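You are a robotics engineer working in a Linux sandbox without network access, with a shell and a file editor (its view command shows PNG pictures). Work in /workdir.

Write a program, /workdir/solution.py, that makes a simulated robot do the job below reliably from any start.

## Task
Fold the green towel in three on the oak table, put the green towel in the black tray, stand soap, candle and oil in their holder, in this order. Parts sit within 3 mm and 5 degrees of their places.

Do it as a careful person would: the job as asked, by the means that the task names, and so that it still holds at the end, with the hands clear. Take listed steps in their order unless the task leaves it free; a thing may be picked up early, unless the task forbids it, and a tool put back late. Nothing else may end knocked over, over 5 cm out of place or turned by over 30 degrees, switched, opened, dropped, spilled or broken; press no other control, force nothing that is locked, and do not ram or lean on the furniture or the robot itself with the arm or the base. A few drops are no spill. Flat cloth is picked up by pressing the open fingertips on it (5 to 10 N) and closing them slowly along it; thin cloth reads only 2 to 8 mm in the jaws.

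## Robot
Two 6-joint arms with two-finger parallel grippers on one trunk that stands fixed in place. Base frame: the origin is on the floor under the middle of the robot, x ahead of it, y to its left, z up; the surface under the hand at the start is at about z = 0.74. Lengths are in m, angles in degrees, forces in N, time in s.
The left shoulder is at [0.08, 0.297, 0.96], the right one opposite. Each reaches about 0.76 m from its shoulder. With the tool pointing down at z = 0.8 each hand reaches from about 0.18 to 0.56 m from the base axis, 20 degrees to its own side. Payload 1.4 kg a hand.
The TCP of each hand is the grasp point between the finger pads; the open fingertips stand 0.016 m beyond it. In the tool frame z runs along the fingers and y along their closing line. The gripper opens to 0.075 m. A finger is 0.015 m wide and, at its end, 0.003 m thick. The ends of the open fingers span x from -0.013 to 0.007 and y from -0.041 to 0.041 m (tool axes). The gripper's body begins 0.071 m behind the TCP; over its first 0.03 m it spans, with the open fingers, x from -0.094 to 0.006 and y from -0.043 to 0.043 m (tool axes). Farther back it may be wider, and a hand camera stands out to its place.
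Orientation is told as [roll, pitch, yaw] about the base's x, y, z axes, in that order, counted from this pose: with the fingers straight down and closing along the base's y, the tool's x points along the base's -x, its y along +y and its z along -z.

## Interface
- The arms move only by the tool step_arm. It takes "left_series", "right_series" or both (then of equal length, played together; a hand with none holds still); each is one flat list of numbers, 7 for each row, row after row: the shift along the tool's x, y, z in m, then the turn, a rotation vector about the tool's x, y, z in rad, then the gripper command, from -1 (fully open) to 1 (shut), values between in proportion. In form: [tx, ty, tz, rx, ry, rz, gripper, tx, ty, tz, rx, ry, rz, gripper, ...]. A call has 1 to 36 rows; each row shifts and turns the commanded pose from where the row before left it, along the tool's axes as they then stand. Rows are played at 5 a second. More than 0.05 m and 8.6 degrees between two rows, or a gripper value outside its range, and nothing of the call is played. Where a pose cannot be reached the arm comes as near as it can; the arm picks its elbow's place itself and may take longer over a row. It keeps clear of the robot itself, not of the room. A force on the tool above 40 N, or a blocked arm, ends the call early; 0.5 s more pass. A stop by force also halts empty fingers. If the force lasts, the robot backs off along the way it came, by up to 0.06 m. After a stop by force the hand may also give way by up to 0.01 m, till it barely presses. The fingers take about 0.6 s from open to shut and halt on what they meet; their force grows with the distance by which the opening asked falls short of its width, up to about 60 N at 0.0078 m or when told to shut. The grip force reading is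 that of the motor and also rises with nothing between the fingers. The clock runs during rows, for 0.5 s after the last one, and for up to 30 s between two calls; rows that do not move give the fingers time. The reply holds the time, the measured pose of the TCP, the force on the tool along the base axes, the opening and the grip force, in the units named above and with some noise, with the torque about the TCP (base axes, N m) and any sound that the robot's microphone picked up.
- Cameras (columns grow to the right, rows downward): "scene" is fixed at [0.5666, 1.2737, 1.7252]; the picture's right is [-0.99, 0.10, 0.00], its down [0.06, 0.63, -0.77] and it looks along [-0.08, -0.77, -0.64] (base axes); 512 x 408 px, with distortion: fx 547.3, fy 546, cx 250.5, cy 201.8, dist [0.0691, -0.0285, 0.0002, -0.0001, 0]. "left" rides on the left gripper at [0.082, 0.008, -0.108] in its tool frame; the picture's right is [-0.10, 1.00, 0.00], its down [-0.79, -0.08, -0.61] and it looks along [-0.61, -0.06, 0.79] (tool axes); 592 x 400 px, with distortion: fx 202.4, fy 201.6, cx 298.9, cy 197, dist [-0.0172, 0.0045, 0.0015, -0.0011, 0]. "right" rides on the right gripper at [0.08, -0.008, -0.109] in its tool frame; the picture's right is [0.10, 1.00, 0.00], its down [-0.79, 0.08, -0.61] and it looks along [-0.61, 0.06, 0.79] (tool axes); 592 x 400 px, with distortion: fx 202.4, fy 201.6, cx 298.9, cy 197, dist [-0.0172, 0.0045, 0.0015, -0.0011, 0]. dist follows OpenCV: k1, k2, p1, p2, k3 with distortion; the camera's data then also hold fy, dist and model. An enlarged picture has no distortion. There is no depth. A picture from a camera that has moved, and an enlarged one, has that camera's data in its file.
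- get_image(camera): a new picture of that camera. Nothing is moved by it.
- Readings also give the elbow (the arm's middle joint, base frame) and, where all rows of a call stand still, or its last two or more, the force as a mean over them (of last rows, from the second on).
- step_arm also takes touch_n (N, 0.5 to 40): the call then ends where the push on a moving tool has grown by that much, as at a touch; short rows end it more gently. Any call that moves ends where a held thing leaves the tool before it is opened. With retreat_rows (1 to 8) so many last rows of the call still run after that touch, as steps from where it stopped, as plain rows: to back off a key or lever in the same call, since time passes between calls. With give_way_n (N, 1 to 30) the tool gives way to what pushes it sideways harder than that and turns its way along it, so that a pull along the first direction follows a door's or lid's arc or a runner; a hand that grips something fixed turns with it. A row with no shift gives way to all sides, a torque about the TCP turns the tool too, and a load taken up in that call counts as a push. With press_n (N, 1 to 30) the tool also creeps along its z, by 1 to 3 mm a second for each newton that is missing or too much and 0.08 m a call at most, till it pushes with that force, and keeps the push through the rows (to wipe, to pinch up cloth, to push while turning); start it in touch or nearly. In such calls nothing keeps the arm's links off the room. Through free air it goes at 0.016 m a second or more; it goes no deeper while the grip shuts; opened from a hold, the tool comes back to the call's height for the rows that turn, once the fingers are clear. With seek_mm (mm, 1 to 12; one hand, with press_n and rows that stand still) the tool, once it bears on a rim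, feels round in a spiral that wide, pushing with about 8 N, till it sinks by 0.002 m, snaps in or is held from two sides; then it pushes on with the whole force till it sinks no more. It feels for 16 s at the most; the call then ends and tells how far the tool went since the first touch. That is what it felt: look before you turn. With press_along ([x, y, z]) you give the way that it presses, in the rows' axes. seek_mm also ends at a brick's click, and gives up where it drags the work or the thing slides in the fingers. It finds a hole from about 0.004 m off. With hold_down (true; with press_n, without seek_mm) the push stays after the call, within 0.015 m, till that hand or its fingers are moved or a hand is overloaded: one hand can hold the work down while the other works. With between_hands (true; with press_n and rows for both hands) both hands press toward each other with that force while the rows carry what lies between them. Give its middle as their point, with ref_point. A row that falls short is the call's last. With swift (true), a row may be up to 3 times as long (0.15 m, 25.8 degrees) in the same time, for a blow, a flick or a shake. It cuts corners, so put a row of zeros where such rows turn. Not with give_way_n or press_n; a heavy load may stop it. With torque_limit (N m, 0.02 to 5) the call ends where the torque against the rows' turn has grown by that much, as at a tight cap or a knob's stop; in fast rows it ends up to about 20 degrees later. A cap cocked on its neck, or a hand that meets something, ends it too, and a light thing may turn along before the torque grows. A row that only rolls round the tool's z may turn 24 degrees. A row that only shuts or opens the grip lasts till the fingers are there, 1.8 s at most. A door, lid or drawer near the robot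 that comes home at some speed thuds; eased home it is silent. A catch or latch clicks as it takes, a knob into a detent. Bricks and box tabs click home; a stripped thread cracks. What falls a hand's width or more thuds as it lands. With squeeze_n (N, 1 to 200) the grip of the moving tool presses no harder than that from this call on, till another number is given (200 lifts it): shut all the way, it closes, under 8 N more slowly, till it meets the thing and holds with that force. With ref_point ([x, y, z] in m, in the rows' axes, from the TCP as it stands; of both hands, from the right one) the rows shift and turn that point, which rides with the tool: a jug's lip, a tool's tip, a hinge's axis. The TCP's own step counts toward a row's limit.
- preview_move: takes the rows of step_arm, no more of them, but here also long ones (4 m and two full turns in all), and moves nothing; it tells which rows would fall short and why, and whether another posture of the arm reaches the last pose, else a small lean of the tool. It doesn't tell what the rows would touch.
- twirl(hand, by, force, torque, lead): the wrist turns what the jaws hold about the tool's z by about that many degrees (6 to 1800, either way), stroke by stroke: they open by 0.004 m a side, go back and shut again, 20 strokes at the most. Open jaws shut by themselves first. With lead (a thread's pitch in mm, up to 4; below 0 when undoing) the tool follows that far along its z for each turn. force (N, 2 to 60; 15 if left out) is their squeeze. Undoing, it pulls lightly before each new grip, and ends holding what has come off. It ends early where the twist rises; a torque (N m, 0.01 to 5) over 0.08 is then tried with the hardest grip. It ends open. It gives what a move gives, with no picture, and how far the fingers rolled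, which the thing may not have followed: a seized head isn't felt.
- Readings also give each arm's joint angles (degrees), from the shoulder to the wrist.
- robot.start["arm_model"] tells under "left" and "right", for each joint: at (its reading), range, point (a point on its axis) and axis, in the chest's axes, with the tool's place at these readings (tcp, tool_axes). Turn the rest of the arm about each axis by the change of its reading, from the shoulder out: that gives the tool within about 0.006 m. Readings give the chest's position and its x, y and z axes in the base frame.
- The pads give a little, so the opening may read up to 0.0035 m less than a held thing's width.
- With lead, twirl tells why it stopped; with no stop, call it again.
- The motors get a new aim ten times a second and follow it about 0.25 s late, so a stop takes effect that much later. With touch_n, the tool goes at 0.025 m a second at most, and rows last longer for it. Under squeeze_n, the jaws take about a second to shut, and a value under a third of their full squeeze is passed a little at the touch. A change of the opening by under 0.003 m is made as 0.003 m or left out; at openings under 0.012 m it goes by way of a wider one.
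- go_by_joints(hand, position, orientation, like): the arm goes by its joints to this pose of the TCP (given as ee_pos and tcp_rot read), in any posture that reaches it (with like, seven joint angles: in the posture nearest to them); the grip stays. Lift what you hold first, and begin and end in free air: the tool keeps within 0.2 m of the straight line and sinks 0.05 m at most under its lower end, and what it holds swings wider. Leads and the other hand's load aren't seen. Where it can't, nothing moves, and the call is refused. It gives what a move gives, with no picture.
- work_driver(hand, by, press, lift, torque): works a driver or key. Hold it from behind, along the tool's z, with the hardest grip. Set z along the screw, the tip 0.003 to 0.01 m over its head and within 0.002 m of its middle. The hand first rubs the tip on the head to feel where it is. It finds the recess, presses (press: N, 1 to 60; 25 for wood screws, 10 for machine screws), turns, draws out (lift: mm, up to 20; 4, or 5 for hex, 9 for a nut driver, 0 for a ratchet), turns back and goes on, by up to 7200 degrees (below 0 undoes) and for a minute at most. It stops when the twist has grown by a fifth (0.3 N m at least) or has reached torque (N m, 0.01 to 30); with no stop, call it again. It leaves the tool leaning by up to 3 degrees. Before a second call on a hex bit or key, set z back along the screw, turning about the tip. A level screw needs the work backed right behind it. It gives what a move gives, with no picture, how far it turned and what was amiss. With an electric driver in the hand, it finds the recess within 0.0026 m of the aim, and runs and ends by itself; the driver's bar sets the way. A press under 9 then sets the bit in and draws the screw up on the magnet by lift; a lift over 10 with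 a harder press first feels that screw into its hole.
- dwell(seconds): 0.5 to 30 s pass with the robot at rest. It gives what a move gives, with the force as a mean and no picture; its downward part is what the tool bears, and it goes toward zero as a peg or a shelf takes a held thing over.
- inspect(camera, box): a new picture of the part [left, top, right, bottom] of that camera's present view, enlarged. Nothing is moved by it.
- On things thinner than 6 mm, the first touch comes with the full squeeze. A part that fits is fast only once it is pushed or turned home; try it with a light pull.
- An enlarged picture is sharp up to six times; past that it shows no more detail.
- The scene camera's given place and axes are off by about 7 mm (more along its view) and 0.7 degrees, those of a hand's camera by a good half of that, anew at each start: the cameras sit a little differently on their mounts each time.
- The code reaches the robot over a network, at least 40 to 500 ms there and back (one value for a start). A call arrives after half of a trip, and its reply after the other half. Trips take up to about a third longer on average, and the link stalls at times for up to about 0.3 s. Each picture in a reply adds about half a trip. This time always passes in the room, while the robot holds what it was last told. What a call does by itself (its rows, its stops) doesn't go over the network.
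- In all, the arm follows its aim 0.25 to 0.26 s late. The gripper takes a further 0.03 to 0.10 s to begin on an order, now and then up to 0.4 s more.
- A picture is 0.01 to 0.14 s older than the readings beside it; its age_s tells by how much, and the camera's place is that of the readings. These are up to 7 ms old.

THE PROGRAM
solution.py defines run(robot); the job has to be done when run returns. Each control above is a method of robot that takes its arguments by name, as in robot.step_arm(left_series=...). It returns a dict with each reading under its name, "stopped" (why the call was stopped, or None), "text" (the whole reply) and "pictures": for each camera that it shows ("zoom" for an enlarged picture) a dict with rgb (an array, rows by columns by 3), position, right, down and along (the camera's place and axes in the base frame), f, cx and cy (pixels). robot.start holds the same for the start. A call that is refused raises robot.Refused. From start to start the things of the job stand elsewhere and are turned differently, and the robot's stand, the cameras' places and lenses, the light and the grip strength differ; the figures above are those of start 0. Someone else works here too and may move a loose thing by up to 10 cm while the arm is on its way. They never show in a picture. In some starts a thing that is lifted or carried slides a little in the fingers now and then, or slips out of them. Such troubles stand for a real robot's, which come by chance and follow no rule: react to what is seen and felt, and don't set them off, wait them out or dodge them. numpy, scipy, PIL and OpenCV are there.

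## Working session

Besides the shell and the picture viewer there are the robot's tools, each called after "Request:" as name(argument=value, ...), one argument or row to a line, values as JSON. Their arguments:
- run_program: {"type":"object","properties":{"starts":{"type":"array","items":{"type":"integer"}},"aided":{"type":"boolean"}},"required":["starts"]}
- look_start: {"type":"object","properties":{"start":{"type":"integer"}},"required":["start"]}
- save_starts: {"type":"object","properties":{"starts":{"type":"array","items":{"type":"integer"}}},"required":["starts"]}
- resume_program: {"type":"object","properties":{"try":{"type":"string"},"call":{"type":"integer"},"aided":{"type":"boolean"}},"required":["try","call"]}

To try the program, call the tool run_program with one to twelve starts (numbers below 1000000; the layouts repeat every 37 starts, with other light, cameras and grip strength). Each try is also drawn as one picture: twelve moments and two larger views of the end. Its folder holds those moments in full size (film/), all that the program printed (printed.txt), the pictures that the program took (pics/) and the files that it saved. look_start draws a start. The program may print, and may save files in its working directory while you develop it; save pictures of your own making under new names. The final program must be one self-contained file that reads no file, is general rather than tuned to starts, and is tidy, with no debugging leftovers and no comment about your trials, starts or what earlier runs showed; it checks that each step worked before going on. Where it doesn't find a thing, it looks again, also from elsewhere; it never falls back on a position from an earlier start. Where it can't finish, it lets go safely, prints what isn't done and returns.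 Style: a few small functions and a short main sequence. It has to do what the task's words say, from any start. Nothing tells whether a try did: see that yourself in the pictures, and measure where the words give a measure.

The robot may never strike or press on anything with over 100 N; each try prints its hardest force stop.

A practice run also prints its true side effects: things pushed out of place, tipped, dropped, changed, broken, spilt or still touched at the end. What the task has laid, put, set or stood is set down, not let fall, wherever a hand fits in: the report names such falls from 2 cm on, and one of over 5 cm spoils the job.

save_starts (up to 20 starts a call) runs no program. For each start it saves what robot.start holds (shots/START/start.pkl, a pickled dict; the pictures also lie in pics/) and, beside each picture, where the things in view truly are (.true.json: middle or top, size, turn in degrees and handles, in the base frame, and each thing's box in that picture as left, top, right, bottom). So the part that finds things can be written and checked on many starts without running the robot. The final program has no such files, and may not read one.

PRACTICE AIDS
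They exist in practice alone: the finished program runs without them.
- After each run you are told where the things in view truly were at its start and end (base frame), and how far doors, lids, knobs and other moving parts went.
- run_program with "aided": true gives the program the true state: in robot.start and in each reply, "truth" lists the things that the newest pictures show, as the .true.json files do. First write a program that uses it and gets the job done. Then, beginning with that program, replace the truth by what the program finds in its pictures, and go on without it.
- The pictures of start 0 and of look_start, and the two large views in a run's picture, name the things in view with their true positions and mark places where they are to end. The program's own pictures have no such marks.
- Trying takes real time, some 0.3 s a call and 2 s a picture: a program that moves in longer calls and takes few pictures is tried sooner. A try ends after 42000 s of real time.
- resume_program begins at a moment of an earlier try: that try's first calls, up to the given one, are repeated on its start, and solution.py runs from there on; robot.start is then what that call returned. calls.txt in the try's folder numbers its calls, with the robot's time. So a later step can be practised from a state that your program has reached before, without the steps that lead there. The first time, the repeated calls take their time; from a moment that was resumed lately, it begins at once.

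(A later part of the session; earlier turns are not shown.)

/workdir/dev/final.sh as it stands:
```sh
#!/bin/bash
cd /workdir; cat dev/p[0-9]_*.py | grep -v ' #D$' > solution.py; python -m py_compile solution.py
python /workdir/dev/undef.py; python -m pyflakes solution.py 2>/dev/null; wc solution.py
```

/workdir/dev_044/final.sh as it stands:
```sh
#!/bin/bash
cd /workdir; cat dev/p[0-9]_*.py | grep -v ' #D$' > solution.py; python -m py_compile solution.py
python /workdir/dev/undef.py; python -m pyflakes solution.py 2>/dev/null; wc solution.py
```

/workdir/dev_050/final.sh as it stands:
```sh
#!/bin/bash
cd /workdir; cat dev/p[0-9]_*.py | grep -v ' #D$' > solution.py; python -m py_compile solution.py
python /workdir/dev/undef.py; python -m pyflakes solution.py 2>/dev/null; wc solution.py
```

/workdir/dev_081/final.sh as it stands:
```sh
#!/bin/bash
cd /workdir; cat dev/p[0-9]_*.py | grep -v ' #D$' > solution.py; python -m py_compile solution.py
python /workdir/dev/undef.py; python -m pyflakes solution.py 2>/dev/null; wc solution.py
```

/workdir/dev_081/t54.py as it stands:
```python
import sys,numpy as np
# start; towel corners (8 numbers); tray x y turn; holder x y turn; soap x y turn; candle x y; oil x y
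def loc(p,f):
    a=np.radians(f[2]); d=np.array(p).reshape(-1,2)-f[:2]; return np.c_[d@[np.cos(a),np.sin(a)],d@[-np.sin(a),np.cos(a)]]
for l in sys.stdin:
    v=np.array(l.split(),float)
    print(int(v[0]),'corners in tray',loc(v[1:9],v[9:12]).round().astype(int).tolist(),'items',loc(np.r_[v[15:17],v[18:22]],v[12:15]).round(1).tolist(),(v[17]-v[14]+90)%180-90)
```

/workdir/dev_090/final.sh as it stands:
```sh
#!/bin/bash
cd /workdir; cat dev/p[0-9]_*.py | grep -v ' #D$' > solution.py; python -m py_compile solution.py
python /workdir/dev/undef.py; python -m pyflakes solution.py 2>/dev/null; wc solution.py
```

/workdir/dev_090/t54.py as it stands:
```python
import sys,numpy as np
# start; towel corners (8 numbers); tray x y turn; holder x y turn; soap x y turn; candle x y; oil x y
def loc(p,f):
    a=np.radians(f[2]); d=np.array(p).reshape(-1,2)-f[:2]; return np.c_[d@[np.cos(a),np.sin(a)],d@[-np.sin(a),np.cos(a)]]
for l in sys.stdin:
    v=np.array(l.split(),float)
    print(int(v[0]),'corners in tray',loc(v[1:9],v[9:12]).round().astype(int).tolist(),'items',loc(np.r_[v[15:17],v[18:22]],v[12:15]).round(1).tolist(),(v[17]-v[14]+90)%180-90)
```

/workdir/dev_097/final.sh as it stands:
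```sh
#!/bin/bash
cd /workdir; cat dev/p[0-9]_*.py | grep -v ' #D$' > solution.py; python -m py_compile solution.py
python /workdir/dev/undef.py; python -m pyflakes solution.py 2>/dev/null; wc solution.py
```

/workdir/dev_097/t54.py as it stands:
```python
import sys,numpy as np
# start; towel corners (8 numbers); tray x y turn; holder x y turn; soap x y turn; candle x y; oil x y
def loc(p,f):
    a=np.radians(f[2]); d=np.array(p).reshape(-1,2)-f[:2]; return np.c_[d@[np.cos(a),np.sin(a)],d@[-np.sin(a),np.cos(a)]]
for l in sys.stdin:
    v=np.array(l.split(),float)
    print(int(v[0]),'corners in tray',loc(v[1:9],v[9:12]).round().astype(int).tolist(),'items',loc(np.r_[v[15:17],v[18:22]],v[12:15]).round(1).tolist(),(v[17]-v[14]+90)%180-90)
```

View /workdir/runs/099_start2100/film.png

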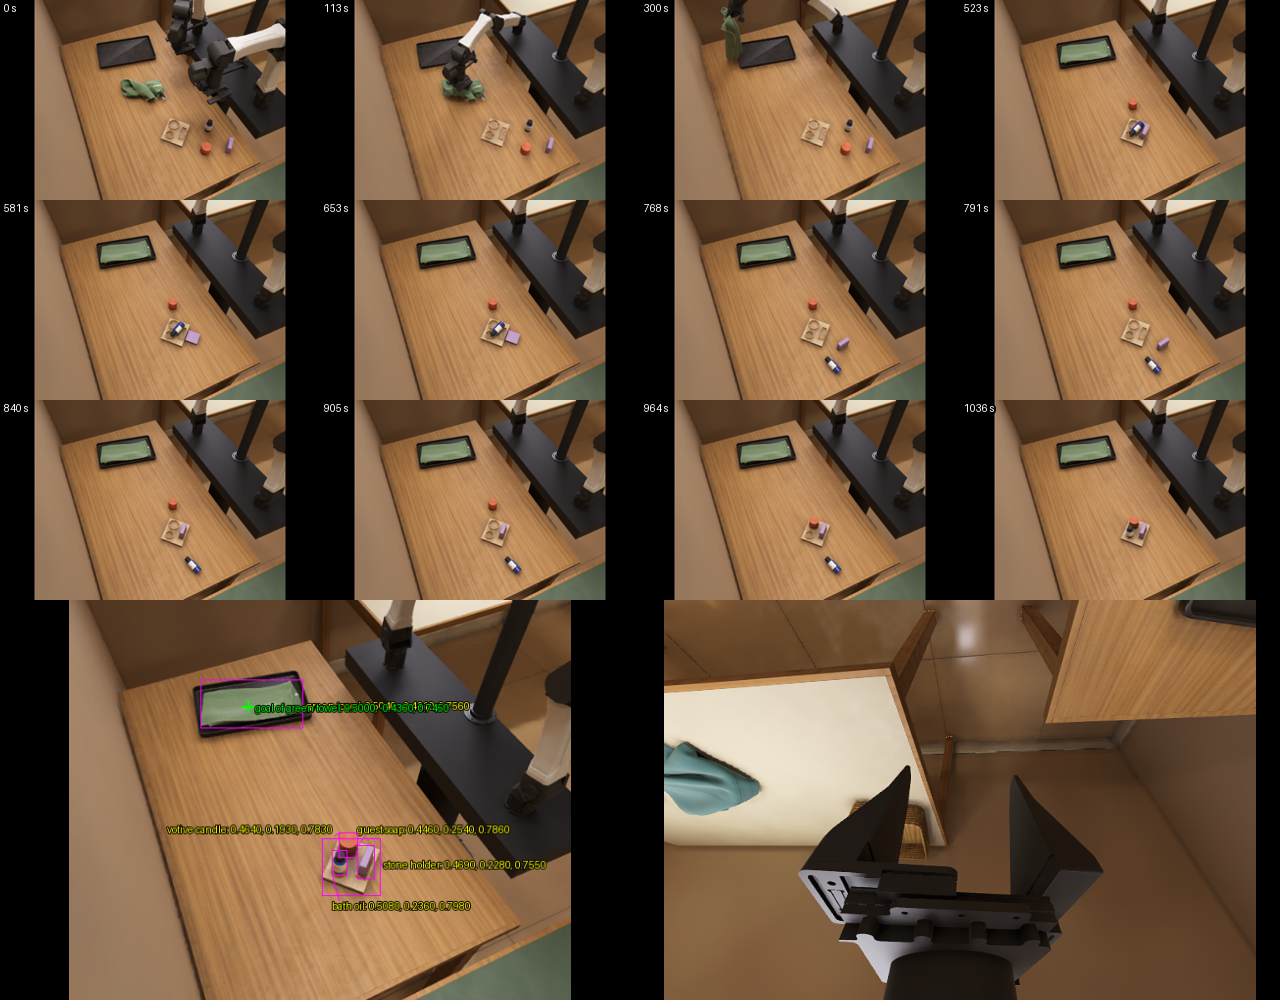

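```bash
cd /workdir; grep "^ASIDE\|^FAILED\|^DONE\|^pick\|^LEAN" runs/099_start2100/log.txt | cut -c1-150; dev/final.sh; cp solution.py solution_100.py; rm -rf dev_100; mkdir dev_100; cp dev/*.py dev/*.sh dev_100/; diff solution_096.py solution.py; grep -n "#D\|open(\|pickle\|truth\|np.load\|imread\|imwrite\|log(" solution.py | grep -v "np.log" | head
```

```text
ASIDE candle left [0.45  0.195] [0.4  0.08] tilt 0
pick 0.79 [ 0.2 -1.8]
FAILED the oil is out of reach ['<lambda>', 'do_items', 'set_aside']
ASIDE soap left [0.433 0.256] [0.43 0.41] tilt 0
pick 0.29 [-4.7  4.6]
FAILED the soap is not where it was ['<lambda>', 'do_items', 'set_aside', 'pick', 'look_at_item']
ASIDE soap left [0.433 0.255] [0.43 0.41] tilt 5
pick 0.77 [ 0.1 -1.2]
FAILED a move was stopped: stopped in row 4 (left hand): the held thing left the tool; the commanded pose is now the measured one ['<lambda>', 'do_ite
ASIDE oil left [0.415 0.216] [0.449 0.45 ] tilt 15
pick 0.61 [1.5 1.8]
FAILED a move was stopped: stopped in row 4 (left hand): the held thing left the tool; the commanded pose is now the measured one ['<lambda>', 'do_ite
ASIDE oil left [0.414 0.216] [0.449 0.45 ] tilt 0
pick 0.63 [0.1 0.5]
ASIDE soap left [0.415 0.27 ] [0.37 0.35] tilt 45
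pick 1.0 [-1.   0.1]
pick 1.0 [1.3 0.9]
FAILED the soap has slid in the fingers ['<lambda>', 'do_items', 'stand_in_holder']
pick 1.0 [-0.6 -0.2]
LEAN 1.6
pick 1.0 [-0.3 -0.5]
FAILED the candle has slid in the fingers ['<lambda>', 'do_items', 'stand_in_holder']
pick 1.0 [-0.1 -0.3]
LEAN 2.0
ASIDE oil left [0.453 0.454] [0.46 0.41] tilt 55
pick 0.64 [0.4 0.9]
pick 0.74 [ 3.1 -3.8]
DONE True
  2428  15060 117461 solution.py
993a994,997
>     @property
>     def loose(self):
>         return [item for item in self.items if item not in self.seated]
> 
1946c1950
< LIFT, SQUEEZE = 0.07, 30
---
> LIFT, SQUEEZE, LOWERINGS = 0.07, 30, (0.0, 0.01, 0.02, 0.028)
2054c2058
<             transfer = best_transfer(cell, item, item.T, lying(item, place, yaw), (0.0, 0.01, 0.02, 0.028))
---
>             transfer = best_transfer(cell, item, item.T, lying(item, place, yaw), LOWERINGS)
2059a2064,2070
> def way_out(cell, item, keep_lane_free):
>     """A transfer that stands an item on a free place, or else lays a fallen one there; None if there is none."""
>     if not any(best_holds(cell, arm, item, item.T, 0.025, lower) for lower, arm in product(LOWERINGS, cell.arms)):
>         return None
>     return way_aside(cell, item, keep_lane_free) or (None if stands(item) else way_round(cell, item))
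> 
> 
2196a2208,2211
> def lies_on_holder(cell, item):
>     return not stands(item) and norm((item.middle - cell.holder.middle)[:2]) < 0.07
> 
> 
2198,2201c2213,2217
<     """Set an item down on a free place; if no hand gets at it, clear away its nearest loose neighbour for the next try."""
<     gaps = {loose: norm(loose.middle - item.middle) for loose in cell.items if loose not in cell.seated}
<     for loose in sorted(gaps, key=gaps.get):
<         transfer = gaps[loose] < 0.13 and (way_aside(cell, loose, keep_lane_free) or not stands(loose) and way_round(cell, loose))
---
>     """Set an item down on a free place; if no hand gets at it, clear away its nearest neighbour for the next try."""
>     kept = list(cell.seated)[:-1] if lies_on_holder(cell, item) else cell.seated
>     gaps = {other: norm(other.middle - item.middle) for other in cell.items if other not in kept}
>     for other in sorted(gaps, key=gaps.get):
>         transfer = gaps[other] < 0.13 and way_out(cell, other, keep_lane_free)
2203,2204c2219,2221
<             goal = transfer.place.T @ inverse(transfer.pick.T) @ loose.T
<             set_on_table(cell, transfer.arm, loose, pick(cell, loose, transfer), goal)
---
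>             cell.seated.pop(other, None)
>             goal = transfer.place.T @ inverse(transfer.pick.T) @ other.T
>             set_on_table(cell, transfer.arm, other, pick(cell, other, transfer), goal)
2206c2223
<     if not transfer or loose is not item:
---
>     if not transfer or other is not item:
2319,2320c2336
<     loose = [item for item in cell.items if item not in cell.seated]
<     for item in loose if closely else ():
---
>     for item in cell.loose if closely else ():
2322c2338
<     survey(cell, ([] if closely else loose) + [cell.holder])
---
>     survey(cell, ([] if closely else cell.loose) + [cell.holder])
2357,2362c2373,2384
< def do_item(cell, failures):
<     """Stand the next of the items in the holder."""
<     find_items(cell, failures)
<     if not cell.seated:
<         draw_holder_near(cell)
<     stand_in_holder(cell, cell.items[len(cell.seated)])
---
> def do_items(cell, failures):
>     """Stand the items in the holder in their order, having taken off it any that has fallen onto it."""
>     troubled = failures > 0
>     while len(cell.seated) < len(cell.items):
>         find_items(cell, troubled)
>         for item in cell.loose:
>             if lies_on_holder(cell, item):
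>                 set_aside(cell, item, False)
>         if not cell.seated:
>             draw_holder_near(cell)
>         stand_in_holder(cell, cell.loose[0])
>         troubled = not all(map(stands, cell.loose))
2397c2419
<              *((do_item, 12, f"stand the {name} in the holder") for name in ITEMS)]
---
>              (do_items, 30, "stand soap, candle and oil in the holder")]
2404a2427,2428
>     for item in cell.loose:
>         print("Not in the holder:", item.name)
```

Request:
run_program(
  starts=[2106,2107,2108,2121,2122,2123,2124,2125,2126,2127,2128,2129],
)

```text
start 2106: the program ran to its end; ended at 684 s after 365 calls; force stops 0; side effects: none; picture: runs/100_start2106/film.png
truly, at the start (base frame, m): green towel middle [0.496, -0.226, 0.766], its own corners [[0.381, -0.168, 0.749], [0.489, -0.171, 0.743], [0.604, -0.307, 0.75], [0.5, -0.17, 0.749]], 21% lying open; oak table top [0.585, -0.28, 0.74], turned 90.0 degrees; guest tray top [0.549, -0.621, 0.745], turned -78.0 degrees; stone holder middle [0.512, 0.023, 0.755], turned 0.0 degrees; guest soap middle [0.346, 0.041, 0.77], turned -14.0 degrees; votive candle middle [0.409, 0.149, 0.767], turned 152.0 degrees; bath oil middle [0.396, -0.034, 0.782], turned -89.0 degrees; black pebble middle [0.41, 0.581, 0.748], turned -93.0 degrees; red pebble middle [0.495, 0.588, 0.749], turned -95.0 degrees; candle cup middle [0.58, 0.58, 0.746], turned 90.0 degrees; grey pebble middle [0.411, 0.724, 0.749], turned -86.0 degrees; candle cup middle [0.58, 0.66, 0.746], turned 90.0 degrees; white pebble middle [0.494, 0.735, 0.748], turned -84.0 degrees
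truly, at the end (base frame, m): green towel middle [0.541, -0.606, 0.76], its own corners [[0.658, -0.603, 0.75], [0.424, -0.71, 0.756], [0.402, -0.558, 0.774], [0.692, -0.52, 0.769]], 31% lying open; oak table top [0.585, -0.28, 0.74], turned 90.0 degrees; guest tray top [0.549, -0.621, 0.745], turned -78.0 degrees; stone holder middle [0.512, 0.023, 0.755], turned 0.0 degrees; guest soap middle [0.513, 0.059, 0.786], turned -1.0 degrees; votive candle middle [0.484, 0.002, 0.783], turned 119.0 degrees; bath oil middle [0.546, 0.002, 0.798], turned 34.0 degrees
Trouble: a move was stopped: stopped in row 5 (left hand): the held thing left the tool; the commanded pose is now the measured one
Trouble: a move was stopped: stopped in row 5 (left hand): the held thing left the tool; the commanded pose is now the measured one

start 2107: the program ran to its end; ended at 635 s after 325 calls; force stops 0; side effects: none; picture: runs/100_start2107/film.png
truly, at the start (base frame, m): green towel middle [0.516, -0.133, 0.765], its own corners [[0.417, -0.058, 0.743], [0.509, -0.08, 0.743], [0.624, -0.233, 0.744], [0.524, -0.089, 0.744]], 22% lying open; oak table top [0.535, -0.08, 0.74], turned 90.0 degrees; guest tray top [0.478, -0.409, 0.745], turned -97.0 degrees; stone holder middle [0.597, 0.225, 0.755], turned 120.0 degrees; guest soap middle [0.417, 0.339, 0.77], turned 156.0 degrees; votive candle middle [0.303, 0.415, 0.767], turned -114.0 degrees; bath oil middle [0.447, 0.077, 0.782], turned -4.0 degrees
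truly, at the end (base frame, m): green towel middle [0.48, -0.405, 0.756], its own corners [[0.615, -0.492, 0.754], [0.322, -0.44, 0.756], [0.375, -0.292, 0.77], [0.642, -0.389, 0.755]], 34% lying open; oak table top [0.535, -0.08, 0.74], turned 90.0 degrees; guest tray top [0.478, -0.409, 0.745], turned -97.0 degrees; stone holder middle [0.598, 0.225, 0.755], turned 120.0 degrees; guest soap middle [0.566, 0.207, 0.786], turned 120.0 degrees; votive candle middle [0.629, 0.211, 0.783], turned 153.0 degrees; bath oil middle [0.599, 0.263, 0.798], turned -43.0 degrees

start 2108: the program ran to its end; ended at 504 s after 299 calls; force stops 0; side effects: none; picture: runs/100_start2108/film.png
truly, at the start (base frame, m): green towel middle [0.54, 0.005, 0.768], its own corners [[0.471, 0.111, 0.746], [0.547, 0.067, 0.743], [0.608, -0.125, 0.744], [0.574, 0.048, 0.743]], 19% lying open; guest tray top [0.506, -0.349, 0.745], turned -85.0 degrees; stone holder middle [0.546, 0.203, 0.755], turned 82.0 degrees; guest soap middle [0.393, 0.325, 0.77], turned 94.0 degrees; votive candle middle [0.452, 0.395, 0.767], turned 136.0 degrees; bath oil middle [0.634, 0.383, 0.782], turned -65.0 degrees; black pebble middle [0.36, 0.881, 0.748], turned -93.0 degrees; red pebble middle [0.445, 0.888, 0.749], turned -95.0 degrees; black tray middle [0.506, -0.349, 0.751], turned -85.0 degrees
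truly, at the end (base frame, m): green towel middle [0.502, -0.334, 0.755], its own corners [[0.654, -0.381, 0.754], [0.36, -0.413, 0.758], [0.371, -0.262, 0.778], [0.66, -0.27, 0.755]], 36% lying open; oak table top [0.535, 0.02, 0.74], turned 90.0 degrees; guest tray top [0.506, -0.349, 0.745], turned -85.0 degrees; stone holder middle [0.546, 0.203, 0.755], turned 82.0 degrees; guest soap middle [0.511, 0.208, 0.786], turned -97.0 degrees; votive candle middle [0.563, 0.173, 0.783], turned 142.0 degrees; bath oil middle [0.571, 0.233, 0.798], turned -103.0 degrees
Trouble: the candle is not where it was

start 2121: the program ran to its end; ended at 535 s after 264 calls; force stops 0; side effects: none; picture: runs/100_start2121/film.png
truly, at the start (base frame, m): green towel middle [0.524, -0.047, 0.769], its own corners [[0.459, 0.063, 0.743], [0.543, -0.007, 0.743], [0.587, -0.179, 0.743], [0.603, -0.001, 0.744]], 19% lying open; oak table top [0.535, -0.08, 0.74], turned 90.0 degrees; guest tray top [0.466, -0.406, 0.745], turned -83.0 degrees; stone holder middle [0.476, 0.332, 0.755], turned -138.0 degrees; guest soap middle [0.291, 0.345, 0.77], turned 80.0 degrees; votive candle middle [0.333, 0.243, 0.767], turned -171.0 degrees; bath oil middle [0.349, 0.348, 0.782], turned 150.0 degrees
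truly, at the end (base frame, m): green towel middle [0.469, -0.394, 0.755], its own corners [[0.623, -0.438, 0.753], [0.326, -0.467, 0.756], [0.351, -0.312, 0.764], [0.641, -0.338, 0.765]], 36% lying open; oak table top [0.535, -0.08, 0.74], turned 90.0 degrees; guest tray top [0.466, -0.406, 0.745], turned -83.0 degrees; stone holder middle [0.476, 0.332, 0.755], turned -138.0 degrees; guest soap middle [0.5, 0.306, 0.786], turned 42.0 degrees; votive candle middle [0.484, 0.366, 0.783], turned -69.0 degrees; bath oil middle [0.439, 0.325, 0.798], turned -175.0 degrees

start 2122: the program ran to its end; ended at 512 s after 282 calls; force stops 0; side effects: none; picture: runs/100_start2122/film.png
truly, at the start (base frame, m): green towel middle [0.469, -0.099, 0.765], its own corners [[0.353, -0.045, 0.748], [0.461, -0.045, 0.743], [0.6, -0.169, 0.747], [0.479, -0.032, 0.75]], 22% lying open; oak table top [0.535, -0.08, 0.74], turned 90.0 degrees; guest tray top [0.475, -0.433, 0.745], turned -71.0 degrees; stone holder middle [0.438, 0.415, 0.755], turned 68.0 degrees; guest soap middle [0.455, 0.261, 0.77], turned 58.0 degrees; votive candle middle [0.411, 0.117, 0.767], turned -176.0 degrees; bath oil middle [0.289, 0.164, 0.782], turned 98.0 degrees; black tray middle [0.475, -0.433, 0.751], turned -71.0 degrees
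truly, at the end (base frame, m): green towel middle [0.478, -0.429, 0.757], its own corners [[0.607, -0.45, 0.768], [0.352, -0.525, 0.757], [0.341, -0.369, 0.773], [0.633, -0.346, 0.768]], 35% lying open; oak table top [0.535, -0.08, 0.74], turned 90.0 degrees; guest tray top [0.475, -0.433, 0.745], turned -71.0 degrees; stone holder middle [0.438, 0.415, 0.755], turned 68.0 degrees; guest soap middle [0.405, 0.429, 0.786], turned 68.0 degrees; votive candle middle [0.447, 0.382, 0.783], turned 120.0 degrees; bath oil middle [0.469, 0.438, 0.798], turned 166.0 degrees

start 2123: the program ran to its end; ended at 745 s after 361 calls; force stops 0; side effects: none; picture: runs/100_start2123/film.png
truly, at the start (base frame, m): green towel middle [0.451, -0.462, 0.771], its own corners [[0.401, -0.347, 0.745], [0.481, -0.419, 0.743], [0.513, -0.597, 0.743], [0.479, -0.403, 0.752]], 17% lying open; oak table top [0.535, -0.38, 0.74], turned 90.0 degrees; guest tray top [0.489, -0.754, 0.745], turned -101.0 degrees; stone holder middle [0.401, 0.047, 0.755], turned 89.0 degrees; guest soap middle [0.356, -0.156, 0.77], turned -73.0 degrees; votive candle middle [0.472, -0.171, 0.767], turned -62.0 degrees; bath oil middle [0.218, -0.051, 0.782], turned 90.0 degrees
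truly, at the end (base frame, m): green towel middle [0.486, -0.751, 0.76], its own corners [[0.61, -0.762, 0.748], [0.341, -0.8, 0.756], [0.374, -0.643, 0.766], [0.651, -0.719, 0.757]], 32% lying open; oak table top [0.535, -0.38, 0.74], turned 90.0 degrees; guest tray top [0.489, -0.754, 0.745], turned -101.0 degrees; stone holder middle [0.401, 0.047, 0.755], turned 89.0 degrees; guest soap middle [0.366, 0.047, 0.786], turned -90.0 degrees; votive candle middle [0.421, 0.019, 0.783], turned -101.0 degrees; bath oil middle [0.423, 0.079, 0.798], turned 39.0 degrees; black pebble middle [0.359, 0.481, 0.748], turned -93.0 degrees; grey pebble middle [0.361, 0.624, 0.749], turned -86.0 degrees
Trouble: a move was stopped: stopped in row 6 (left hand): the held thing left the tool; the commanded pose is now the measured one
Trouble: the fingers close on something else or on nothing

start 2124: the program ran to its end; ended at 473 s after 251 calls; force stops 0; side effects: none; picture: runs/100_start2124/film.png
truly, at the start (base frame, m): green towel middle [0.486, 0.015, 0.765], its own corners [[0.394, 0.092, 0.747], [0.473, 0.072, 0.743], [0.604, -0.083, 0.746], [0.472, 0.066, 0.748]], 20% lying open; oak table top [0.585, -0.03, 0.74], turned 90.0 degrees; guest tray top [0.518, -0.371, 0.745], turned -89.0 degrees; stone holder middle [0.476, 0.241, 0.755], turned -175.0 degrees; guest soap middle [0.312, 0.435, 0.77], turned 80.0 degrees; votive candle middle [0.431, 0.357, 0.767], turned 164.0 degrees; bath oil middle [0.523, 0.363, 0.782], turned -167.0 degrees; black pebble middle [0.409, 0.831, 0.748], turned -93.0 degrees; red pebble middle [0.495, 0.839, 0.749], turned -95.0 degrees
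truly, at the end (base frame, m): green towel middle [0.517, -0.349, 0.756], its own corners [[0.667, -0.405, 0.754], [0.369, -0.41, 0.759], [0.385, -0.268, 0.768], [0.676, -0.288, 0.758]], 35% lying open; oak table top [0.585, -0.03, 0.74], turned 90.0 degrees; guest tray top [0.518, -0.371, 0.745], turned -89.0 degrees; stone holder middle [0.476, 0.241, 0.755], turned -175.0 degrees; guest soap middle [0.479, 0.206, 0.786], turned 6.0 degrees; votive candle middle [0.502, 0.265, 0.783], turned -159.0 degrees; bath oil middle [0.441, 0.258, 0.798], turned 122.0 degrees

start 2125: the program ran to its end; ended at 480 s after 260 calls; force stops 0; side effects: none; picture: runs/100_start2125/film.png
truly, at the start (base frame, m): green towel middle [0.402, -0.013, 0.768], its own corners [[0.291, 0.049, 0.747], [0.392, 0.048, 0.742], [0.529, -0.086, 0.743], [0.395, 0.051, 0.764]], 18% lying open; guest tray top [0.415, -0.427, 0.745], turned -93.0 degrees; stone holder middle [0.621, 0.27, 0.755], turned 11.0 degrees; guest soap middle [0.255, 0.446, 0.77], turned -29.0 degrees; votive candle middle [0.433, 0.455, 0.767], turned -173.0 degrees; bath oil middle [0.279, 0.336, 0.782], turned -2.0 degrees
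truly, at the end (base frame, m): green towel middle [0.416, -0.414, 0.754], its own corners [[0.561, -0.489, 0.755], [0.263, -0.47, 0.755], [0.291, -0.324, 0.771], [0.579, -0.368, 0.762]], 35% lying open; oak table top [0.485, -0.03, 0.74], turned 90.0 degrees; guest tray top [0.415, -0.427, 0.745], turned -93.0 degrees; stone holder middle [0.621, 0.27, 0.755], turned 11.0 degrees; guest soap middle [0.615, 0.306, 0.786], turned 11.0 degrees; votive candle middle [0.599, 0.245, 0.783], turned 169.0 degrees; bath oil middle [0.658, 0.257, 0.798], turned 77.0 degrees

start 2126: the program ran to its end; ended at 562 s after 284 calls; force stops 0; side effects: none; picture: runs/100_start2126/film.png
truly, at the start (base frame, m): green towel middle [0.509, -0.192, 0.771], its own corners [[0.441, -0.078, 0.748], [0.54, -0.146, 0.743], [0.574, -0.326, 0.743], [0.541, -0.136, 0.757]], 17% lying open; oak table top [0.585, -0.13, 0.74], turned 90.0 degrees; guest tray top [0.572, -0.509, 0.745], turned -79.0 degrees; stone holder middle [0.49, 0.367, 0.755], turned -29.0 degrees; guest soap middle [0.589, 0.128, 0.77], turned -51.0 degrees; votive candle middle [0.346, 0.417, 0.767], turned -59.0 degrees; bath oil middle [0.381, 0.166, 0.782], turned 119.0 degrees
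truly, at the end (base frame, m): green towel middle [0.576, -0.522, 0.754], its own corners [[0.428, -0.466, 0.754], [0.723, -0.451, 0.753], [0.745, -0.568, 0.766], [0.452, -0.621, 0.764]], 36% lying open; oak table top [0.585, -0.13, 0.74], turned 90.0 degrees; guest tray top [0.572, -0.509, 0.745], turned -79.0 degrees; stone holder middle [0.49, 0.367, 0.755], turned -29.0 degrees; guest soap middle [0.508, 0.398, 0.786], turned -29.0 degrees; votive candle middle [0.455, 0.363, 0.783], turned -59.0 degrees; bath oil middle [0.508, 0.334, 0.798], turned 69.0 degrees

start 2127: the program ran to its end; ended at 543 s after 304 calls; force stops 0; side effects: none; picture: runs/100_start2127/film.png
truly, at the start (base frame, m): green towel middle [0.404, -0.349, 0.767], its own corners [[0.285, -0.282, 0.746], [0.391, -0.284, 0.743], [0.532, -0.421, 0.743], [0.428, -0.317, 0.743]], 20% lying open; oak table top [0.535, -0.33, 0.74], turned 90.0 degrees; guest tray top [0.478, -0.636, 0.745], turned -107.0 degrees; stone holder middle [0.59, -0.019, 0.755], turned 128.0 degrees; guest soap middle [0.365, 0.143, 0.77], turned 18.0 degrees; votive candle middle [0.322, -0.031, 0.767], turned 43.0 degrees; bath oil middle [0.368, 0.052, 0.782], turned 8.0 degrees; black pebble middle [0.36, 0.531, 0.748], turned -93.0 degrees; red pebble middle [0.445, 0.538, 0.749], turned -95.0 degrees; candle cup middle [0.53, 0.53, 0.746], turned 90.0 degrees; grey pebble middle [0.361, 0.674, 0.749], turned -86.0 degrees; candle cup middle [0.53, 0.61, 0.746], turned 90.0 degrees; white pebble middle [0.444, 0.685, 0.748], turned -84.0 degrees; tea light middle [0.605, 0.61, 0.748], turned 90.0 degrees; yellow pebble middle [0.53, 0.706, 0.748], turned -88.0 degrees
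truly, at the end (base frame, m): green towel middle [0.48, -0.629, 0.755], its own corners [[0.603, -0.734, 0.753], [0.319, -0.648, 0.761], [0.389, -0.506, 0.769], [0.657, -0.625, 0.748]], 36% lying open; oak table top [0.535, -0.33, 0.74], turned 90.0 degrees; guest tray top [0.478, -0.636, 0.745], turned -107.0 degrees; stone holder middle [0.59, -0.019, 0.755], turned 128.0 degrees; guest soap middle [0.563, -0.041, 0.786], turned -52.0 degrees; votive candle middle [0.624, -0.029, 0.783], turned -16.0 degrees; bath oil middle [0.586, 0.019, 0.798], turned 13.0 degrees
Trouble: the candle is not where it was

start 2128: the program ran to its end; ended at 559 s after 264 calls; force stops 0; side effects: none; picture: runs/100_start2128/film.png
truly, at the start (base frame, m): green towel middle [0.542, 0.024, 0.771], its own corners [[0.433, 0.098, 0.744], [0.535, 0.091, 0.743], [0.67, -0.049, 0.743], [0.543, 0.086, 0.761]], 18% lying open; guest tray top [0.411, -0.373, 0.745], turned -69.0 degrees; stone holder middle [0.498, 0.36, 0.755], turned 26.0 degrees; guest soap middle [0.306, 0.487, 0.77], turned 32.0 degrees; votive candle middle [0.403, 0.526, 0.767], turned 161.0 degrees; bath oil middle [0.297, 0.278, 0.782], turned 68.0 degrees
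truly, at the end (base frame, m): green towel middle [0.411, -0.358, 0.755], its own corners [[0.568, -0.367, 0.754], [0.292, -0.469, 0.756], [0.264, -0.321, 0.771], [0.55, -0.253, 0.774]], 36% lying open; oak table top [0.535, 0.02, 0.74], turned 90.0 degrees; guest tray top [0.411, -0.373, 0.745], turned -69.0 degrees; stone holder middle [0.498, 0.36, 0.755], turned 26.0 degrees; guest soap middle [0.483, 0.392, 0.786], turned 25.0 degrees; votive candle middle [0.482, 0.33, 0.783], turned -157.0 degrees; bath oil middle [0.537, 0.356, 0.798], turned 145.0 degrees

start 2129: the program ran to its end; ended at 555 s after 324 calls; force stops 0; side effects: none; picture: runs/100_start2129/film.png
truly, at the start (base frame, m): green towel middle [0.535, -0.011, 0.767], its own corners [[0.423, 0.062, 0.757], [0.543, 0.038, 0.743], [0.638, -0.113, 0.743], [0.548, 0.044, 0.743]], 20% lying open; oak table top [0.585, -0.03, 0.74], turned 90.0 degrees; guest tray top [0.482, -0.352, 0.745], turned -103.0 degrees; stone holder middle [0.589, 0.181, 0.755], turned 109.0 degrees; guest soap middle [0.285, 0.407, 0.77], turned -149.0 degrees; votive candle middle [0.361, 0.151, 0.767], turned 83.0 degrees; bath oil middle [0.451, 0.228, 0.782], turned -89.0 degrees; black tray middle [0.482, -0.352, 0.751], turned -103.0 degrees
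truly, at the end (base frame, m): green towel middle [0.478, -0.359, 0.754], its own corners [[0.345, -0.271, 0.761], [0.633, -0.327, 0.754], [0.636, -0.44, 0.761], [0.341, -0.418, 0.775]], 36% lying open; oak table top [0.585, -0.03, 0.74], turned 90.0 degrees; guest tray top [0.482, -0.352, 0.745], turned -103.0 degrees; stone holder middle [0.59, 0.181, 0.755], turned 109.0 degrees; guest soap middle [0.556, 0.17, 0.786], turned -71.0 degrees; votive candle middle [0.619, 0.162, 0.783], turned 96.0 degrees; bath oil middle [0.598, 0.219, 0.798], turned -109.0 degrees
Trouble: the fingers close on something else or on nothing
```

```bash
cd /workdir; python dev/t54.py <<'EOF'
2106 658 -603 424 -710 402 -558 692 -520 549 -621 -78 512 23 0 513 59 -1 484 2 546 2
2107 615 -492 322 -440 375 -292 642 -389 478 -409 -97 598 225 120 566 207 120 629 211 599 263
2108 654 -381 360 -413 371 -262 660 -270 506 -349 -85 546 203 82 511 208 -97 563 173 571 233
2121 623 -438 326 -467 351 -312 641 -338 466 -406 -83 476 332 -138 500 306 42 484 366 439 325
2122 607 -450 352 -525 341 -369 633 -346 475 -433 -71 438 415 68 405 429 68 447 382 469 438
2123 610 -762 341 -800 374 -643 651 -719 489 -754 -101 401 47 89 366 47 -90 421 19 423 79
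2124 667 -405 369 -410 385 -268 676 -288 518 -371 -89 476 241 -175 479 206 6 502 265 441 258
2125 561 -489 263 -470 291 -324 579 -368 415 -427 -93 621 270 11 615 306 11 599 245 658 257
2126 428 -466 723 -451 745 -568 452 -621 572 -509 -79 490 367 -29 508 398 -29 455 363 508 334
2127 603 -734 319 -648 389 -506 657 -625 478 -636 -107 590 -19 128 563 -41 -52 624 -29 586 19
2128 568 -367 292 -469 264 -321 550 -253 411 -373 -69 498 360 26 483 392 25 482 330 537 356
2129 345 -271 633 -327 636 -440 341 -418 482 -352 -103 590 181 109 556 170 -71 619 162 598 219
EOF
python dev/ends.py 100; cat dev/ends.py; grep -l "Not " runs/100_start*/printed.txt
```

```text
2106 corners in tray [[5, 110], [61, -141], [-92, -131], [-69, 161]] items [[1.0, 36.0], [-28.0, -21.0], [34.0, -21.0]] -1.0
2107 corners in tray [[66, 146], [50, -151], [-104, -116], [-40, 160]] items [[0.4, 36.7], [-27.6, -19.8], [32.4, -19.9]] 0.0
2108 corners in tray [[45, 145], [51, -151], [-98, -127], [-65, 160]] items [[0.1, 35.4], [-27.3, -21.0], [33.2, -20.6]] 1.0
2121 corners in tray [[51, 152], [43, -146], [-107, -103], [-46, 182]] items [[-0.4, 35.4], [-28.7, -19.9], [32.2, -19.6]] 0.0
2122 corners in tray [[59, 119], [47, -146], [-104, -106], [-31, 178]] items [[0.6, 35.8], [-27.2, -20.7], [32.9, -20.1]] 0.0
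2123 corners in tray [[-15, 120], [73, -137], [-87, -134], [-65, 152]] items [[-0.6, 35.0], [-27.6, -20.5], [32.4, -21.4]] 1.0
2124 corners in tray [[37, 148], [36, -150], [-105, -131], [-80, 159]] items [[0.1, 35.1], [-28.0, -21.6], [33.4, -20.0]] 1.0
2125 corners in tray [[54, 149], [51, -150], [-96, -129], [-68, 161]] items [[1.0, 36.5], [-26.4, -20.3], [33.8, -19.8]] 0.0
2126 corners in tray [[-70, -133], [-28, 159], [91, 159], [87, -139]] items [[0.7, 35.8], [-28.7, -20.5], [31.7, -20.1]] 0.0
2127 corners in tray [[57, 148], [58, -149], [-98, -123], [-63, 168]] items [[-0.7, 34.8], [-28.8, -20.6], [32.4, -20.2]] 0.0
2128 corners in tray [[51, 149], [47, -145], [-101, -119], [-62, 173]] items [[0.5, 35.3], [-27.5, -19.9], [33.3, -20.7]] -1.0
2129 corners in tray [[-48, -152], [-58, 142], [51, 170], [96, -123]] items [[0.7, 35.7], [-27.4, -21.2], [33.3, -19.9]] 0.0
import sys, glob
from PIL import Image, ImageDraw
run = sys.argv[1]
dirs = sorted(glob.glob(f'runs/{run}_start*'), key=lambda d:int(d.split('start')[1]))
W,H=502,400
cols=4
rows=(len(dirs)+cols-1)//cols
out=Image.new('RGB',(cols*420,rows*H))
for i,d in enumerate(dirs):
    im=Image.open(sorted(glob.glob(d+'/film/11_*.png'))[0]).convert('RGB')
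    im=im.resize((W,H)).crop((30,0,450,H))
    ImageDraw.Draw(im).text((4,4),d.split('start')[1],fill='white')
    out.paste(im,((i%cols)*420,(i//cols)*H))
out.save('tmp/a.png')
```

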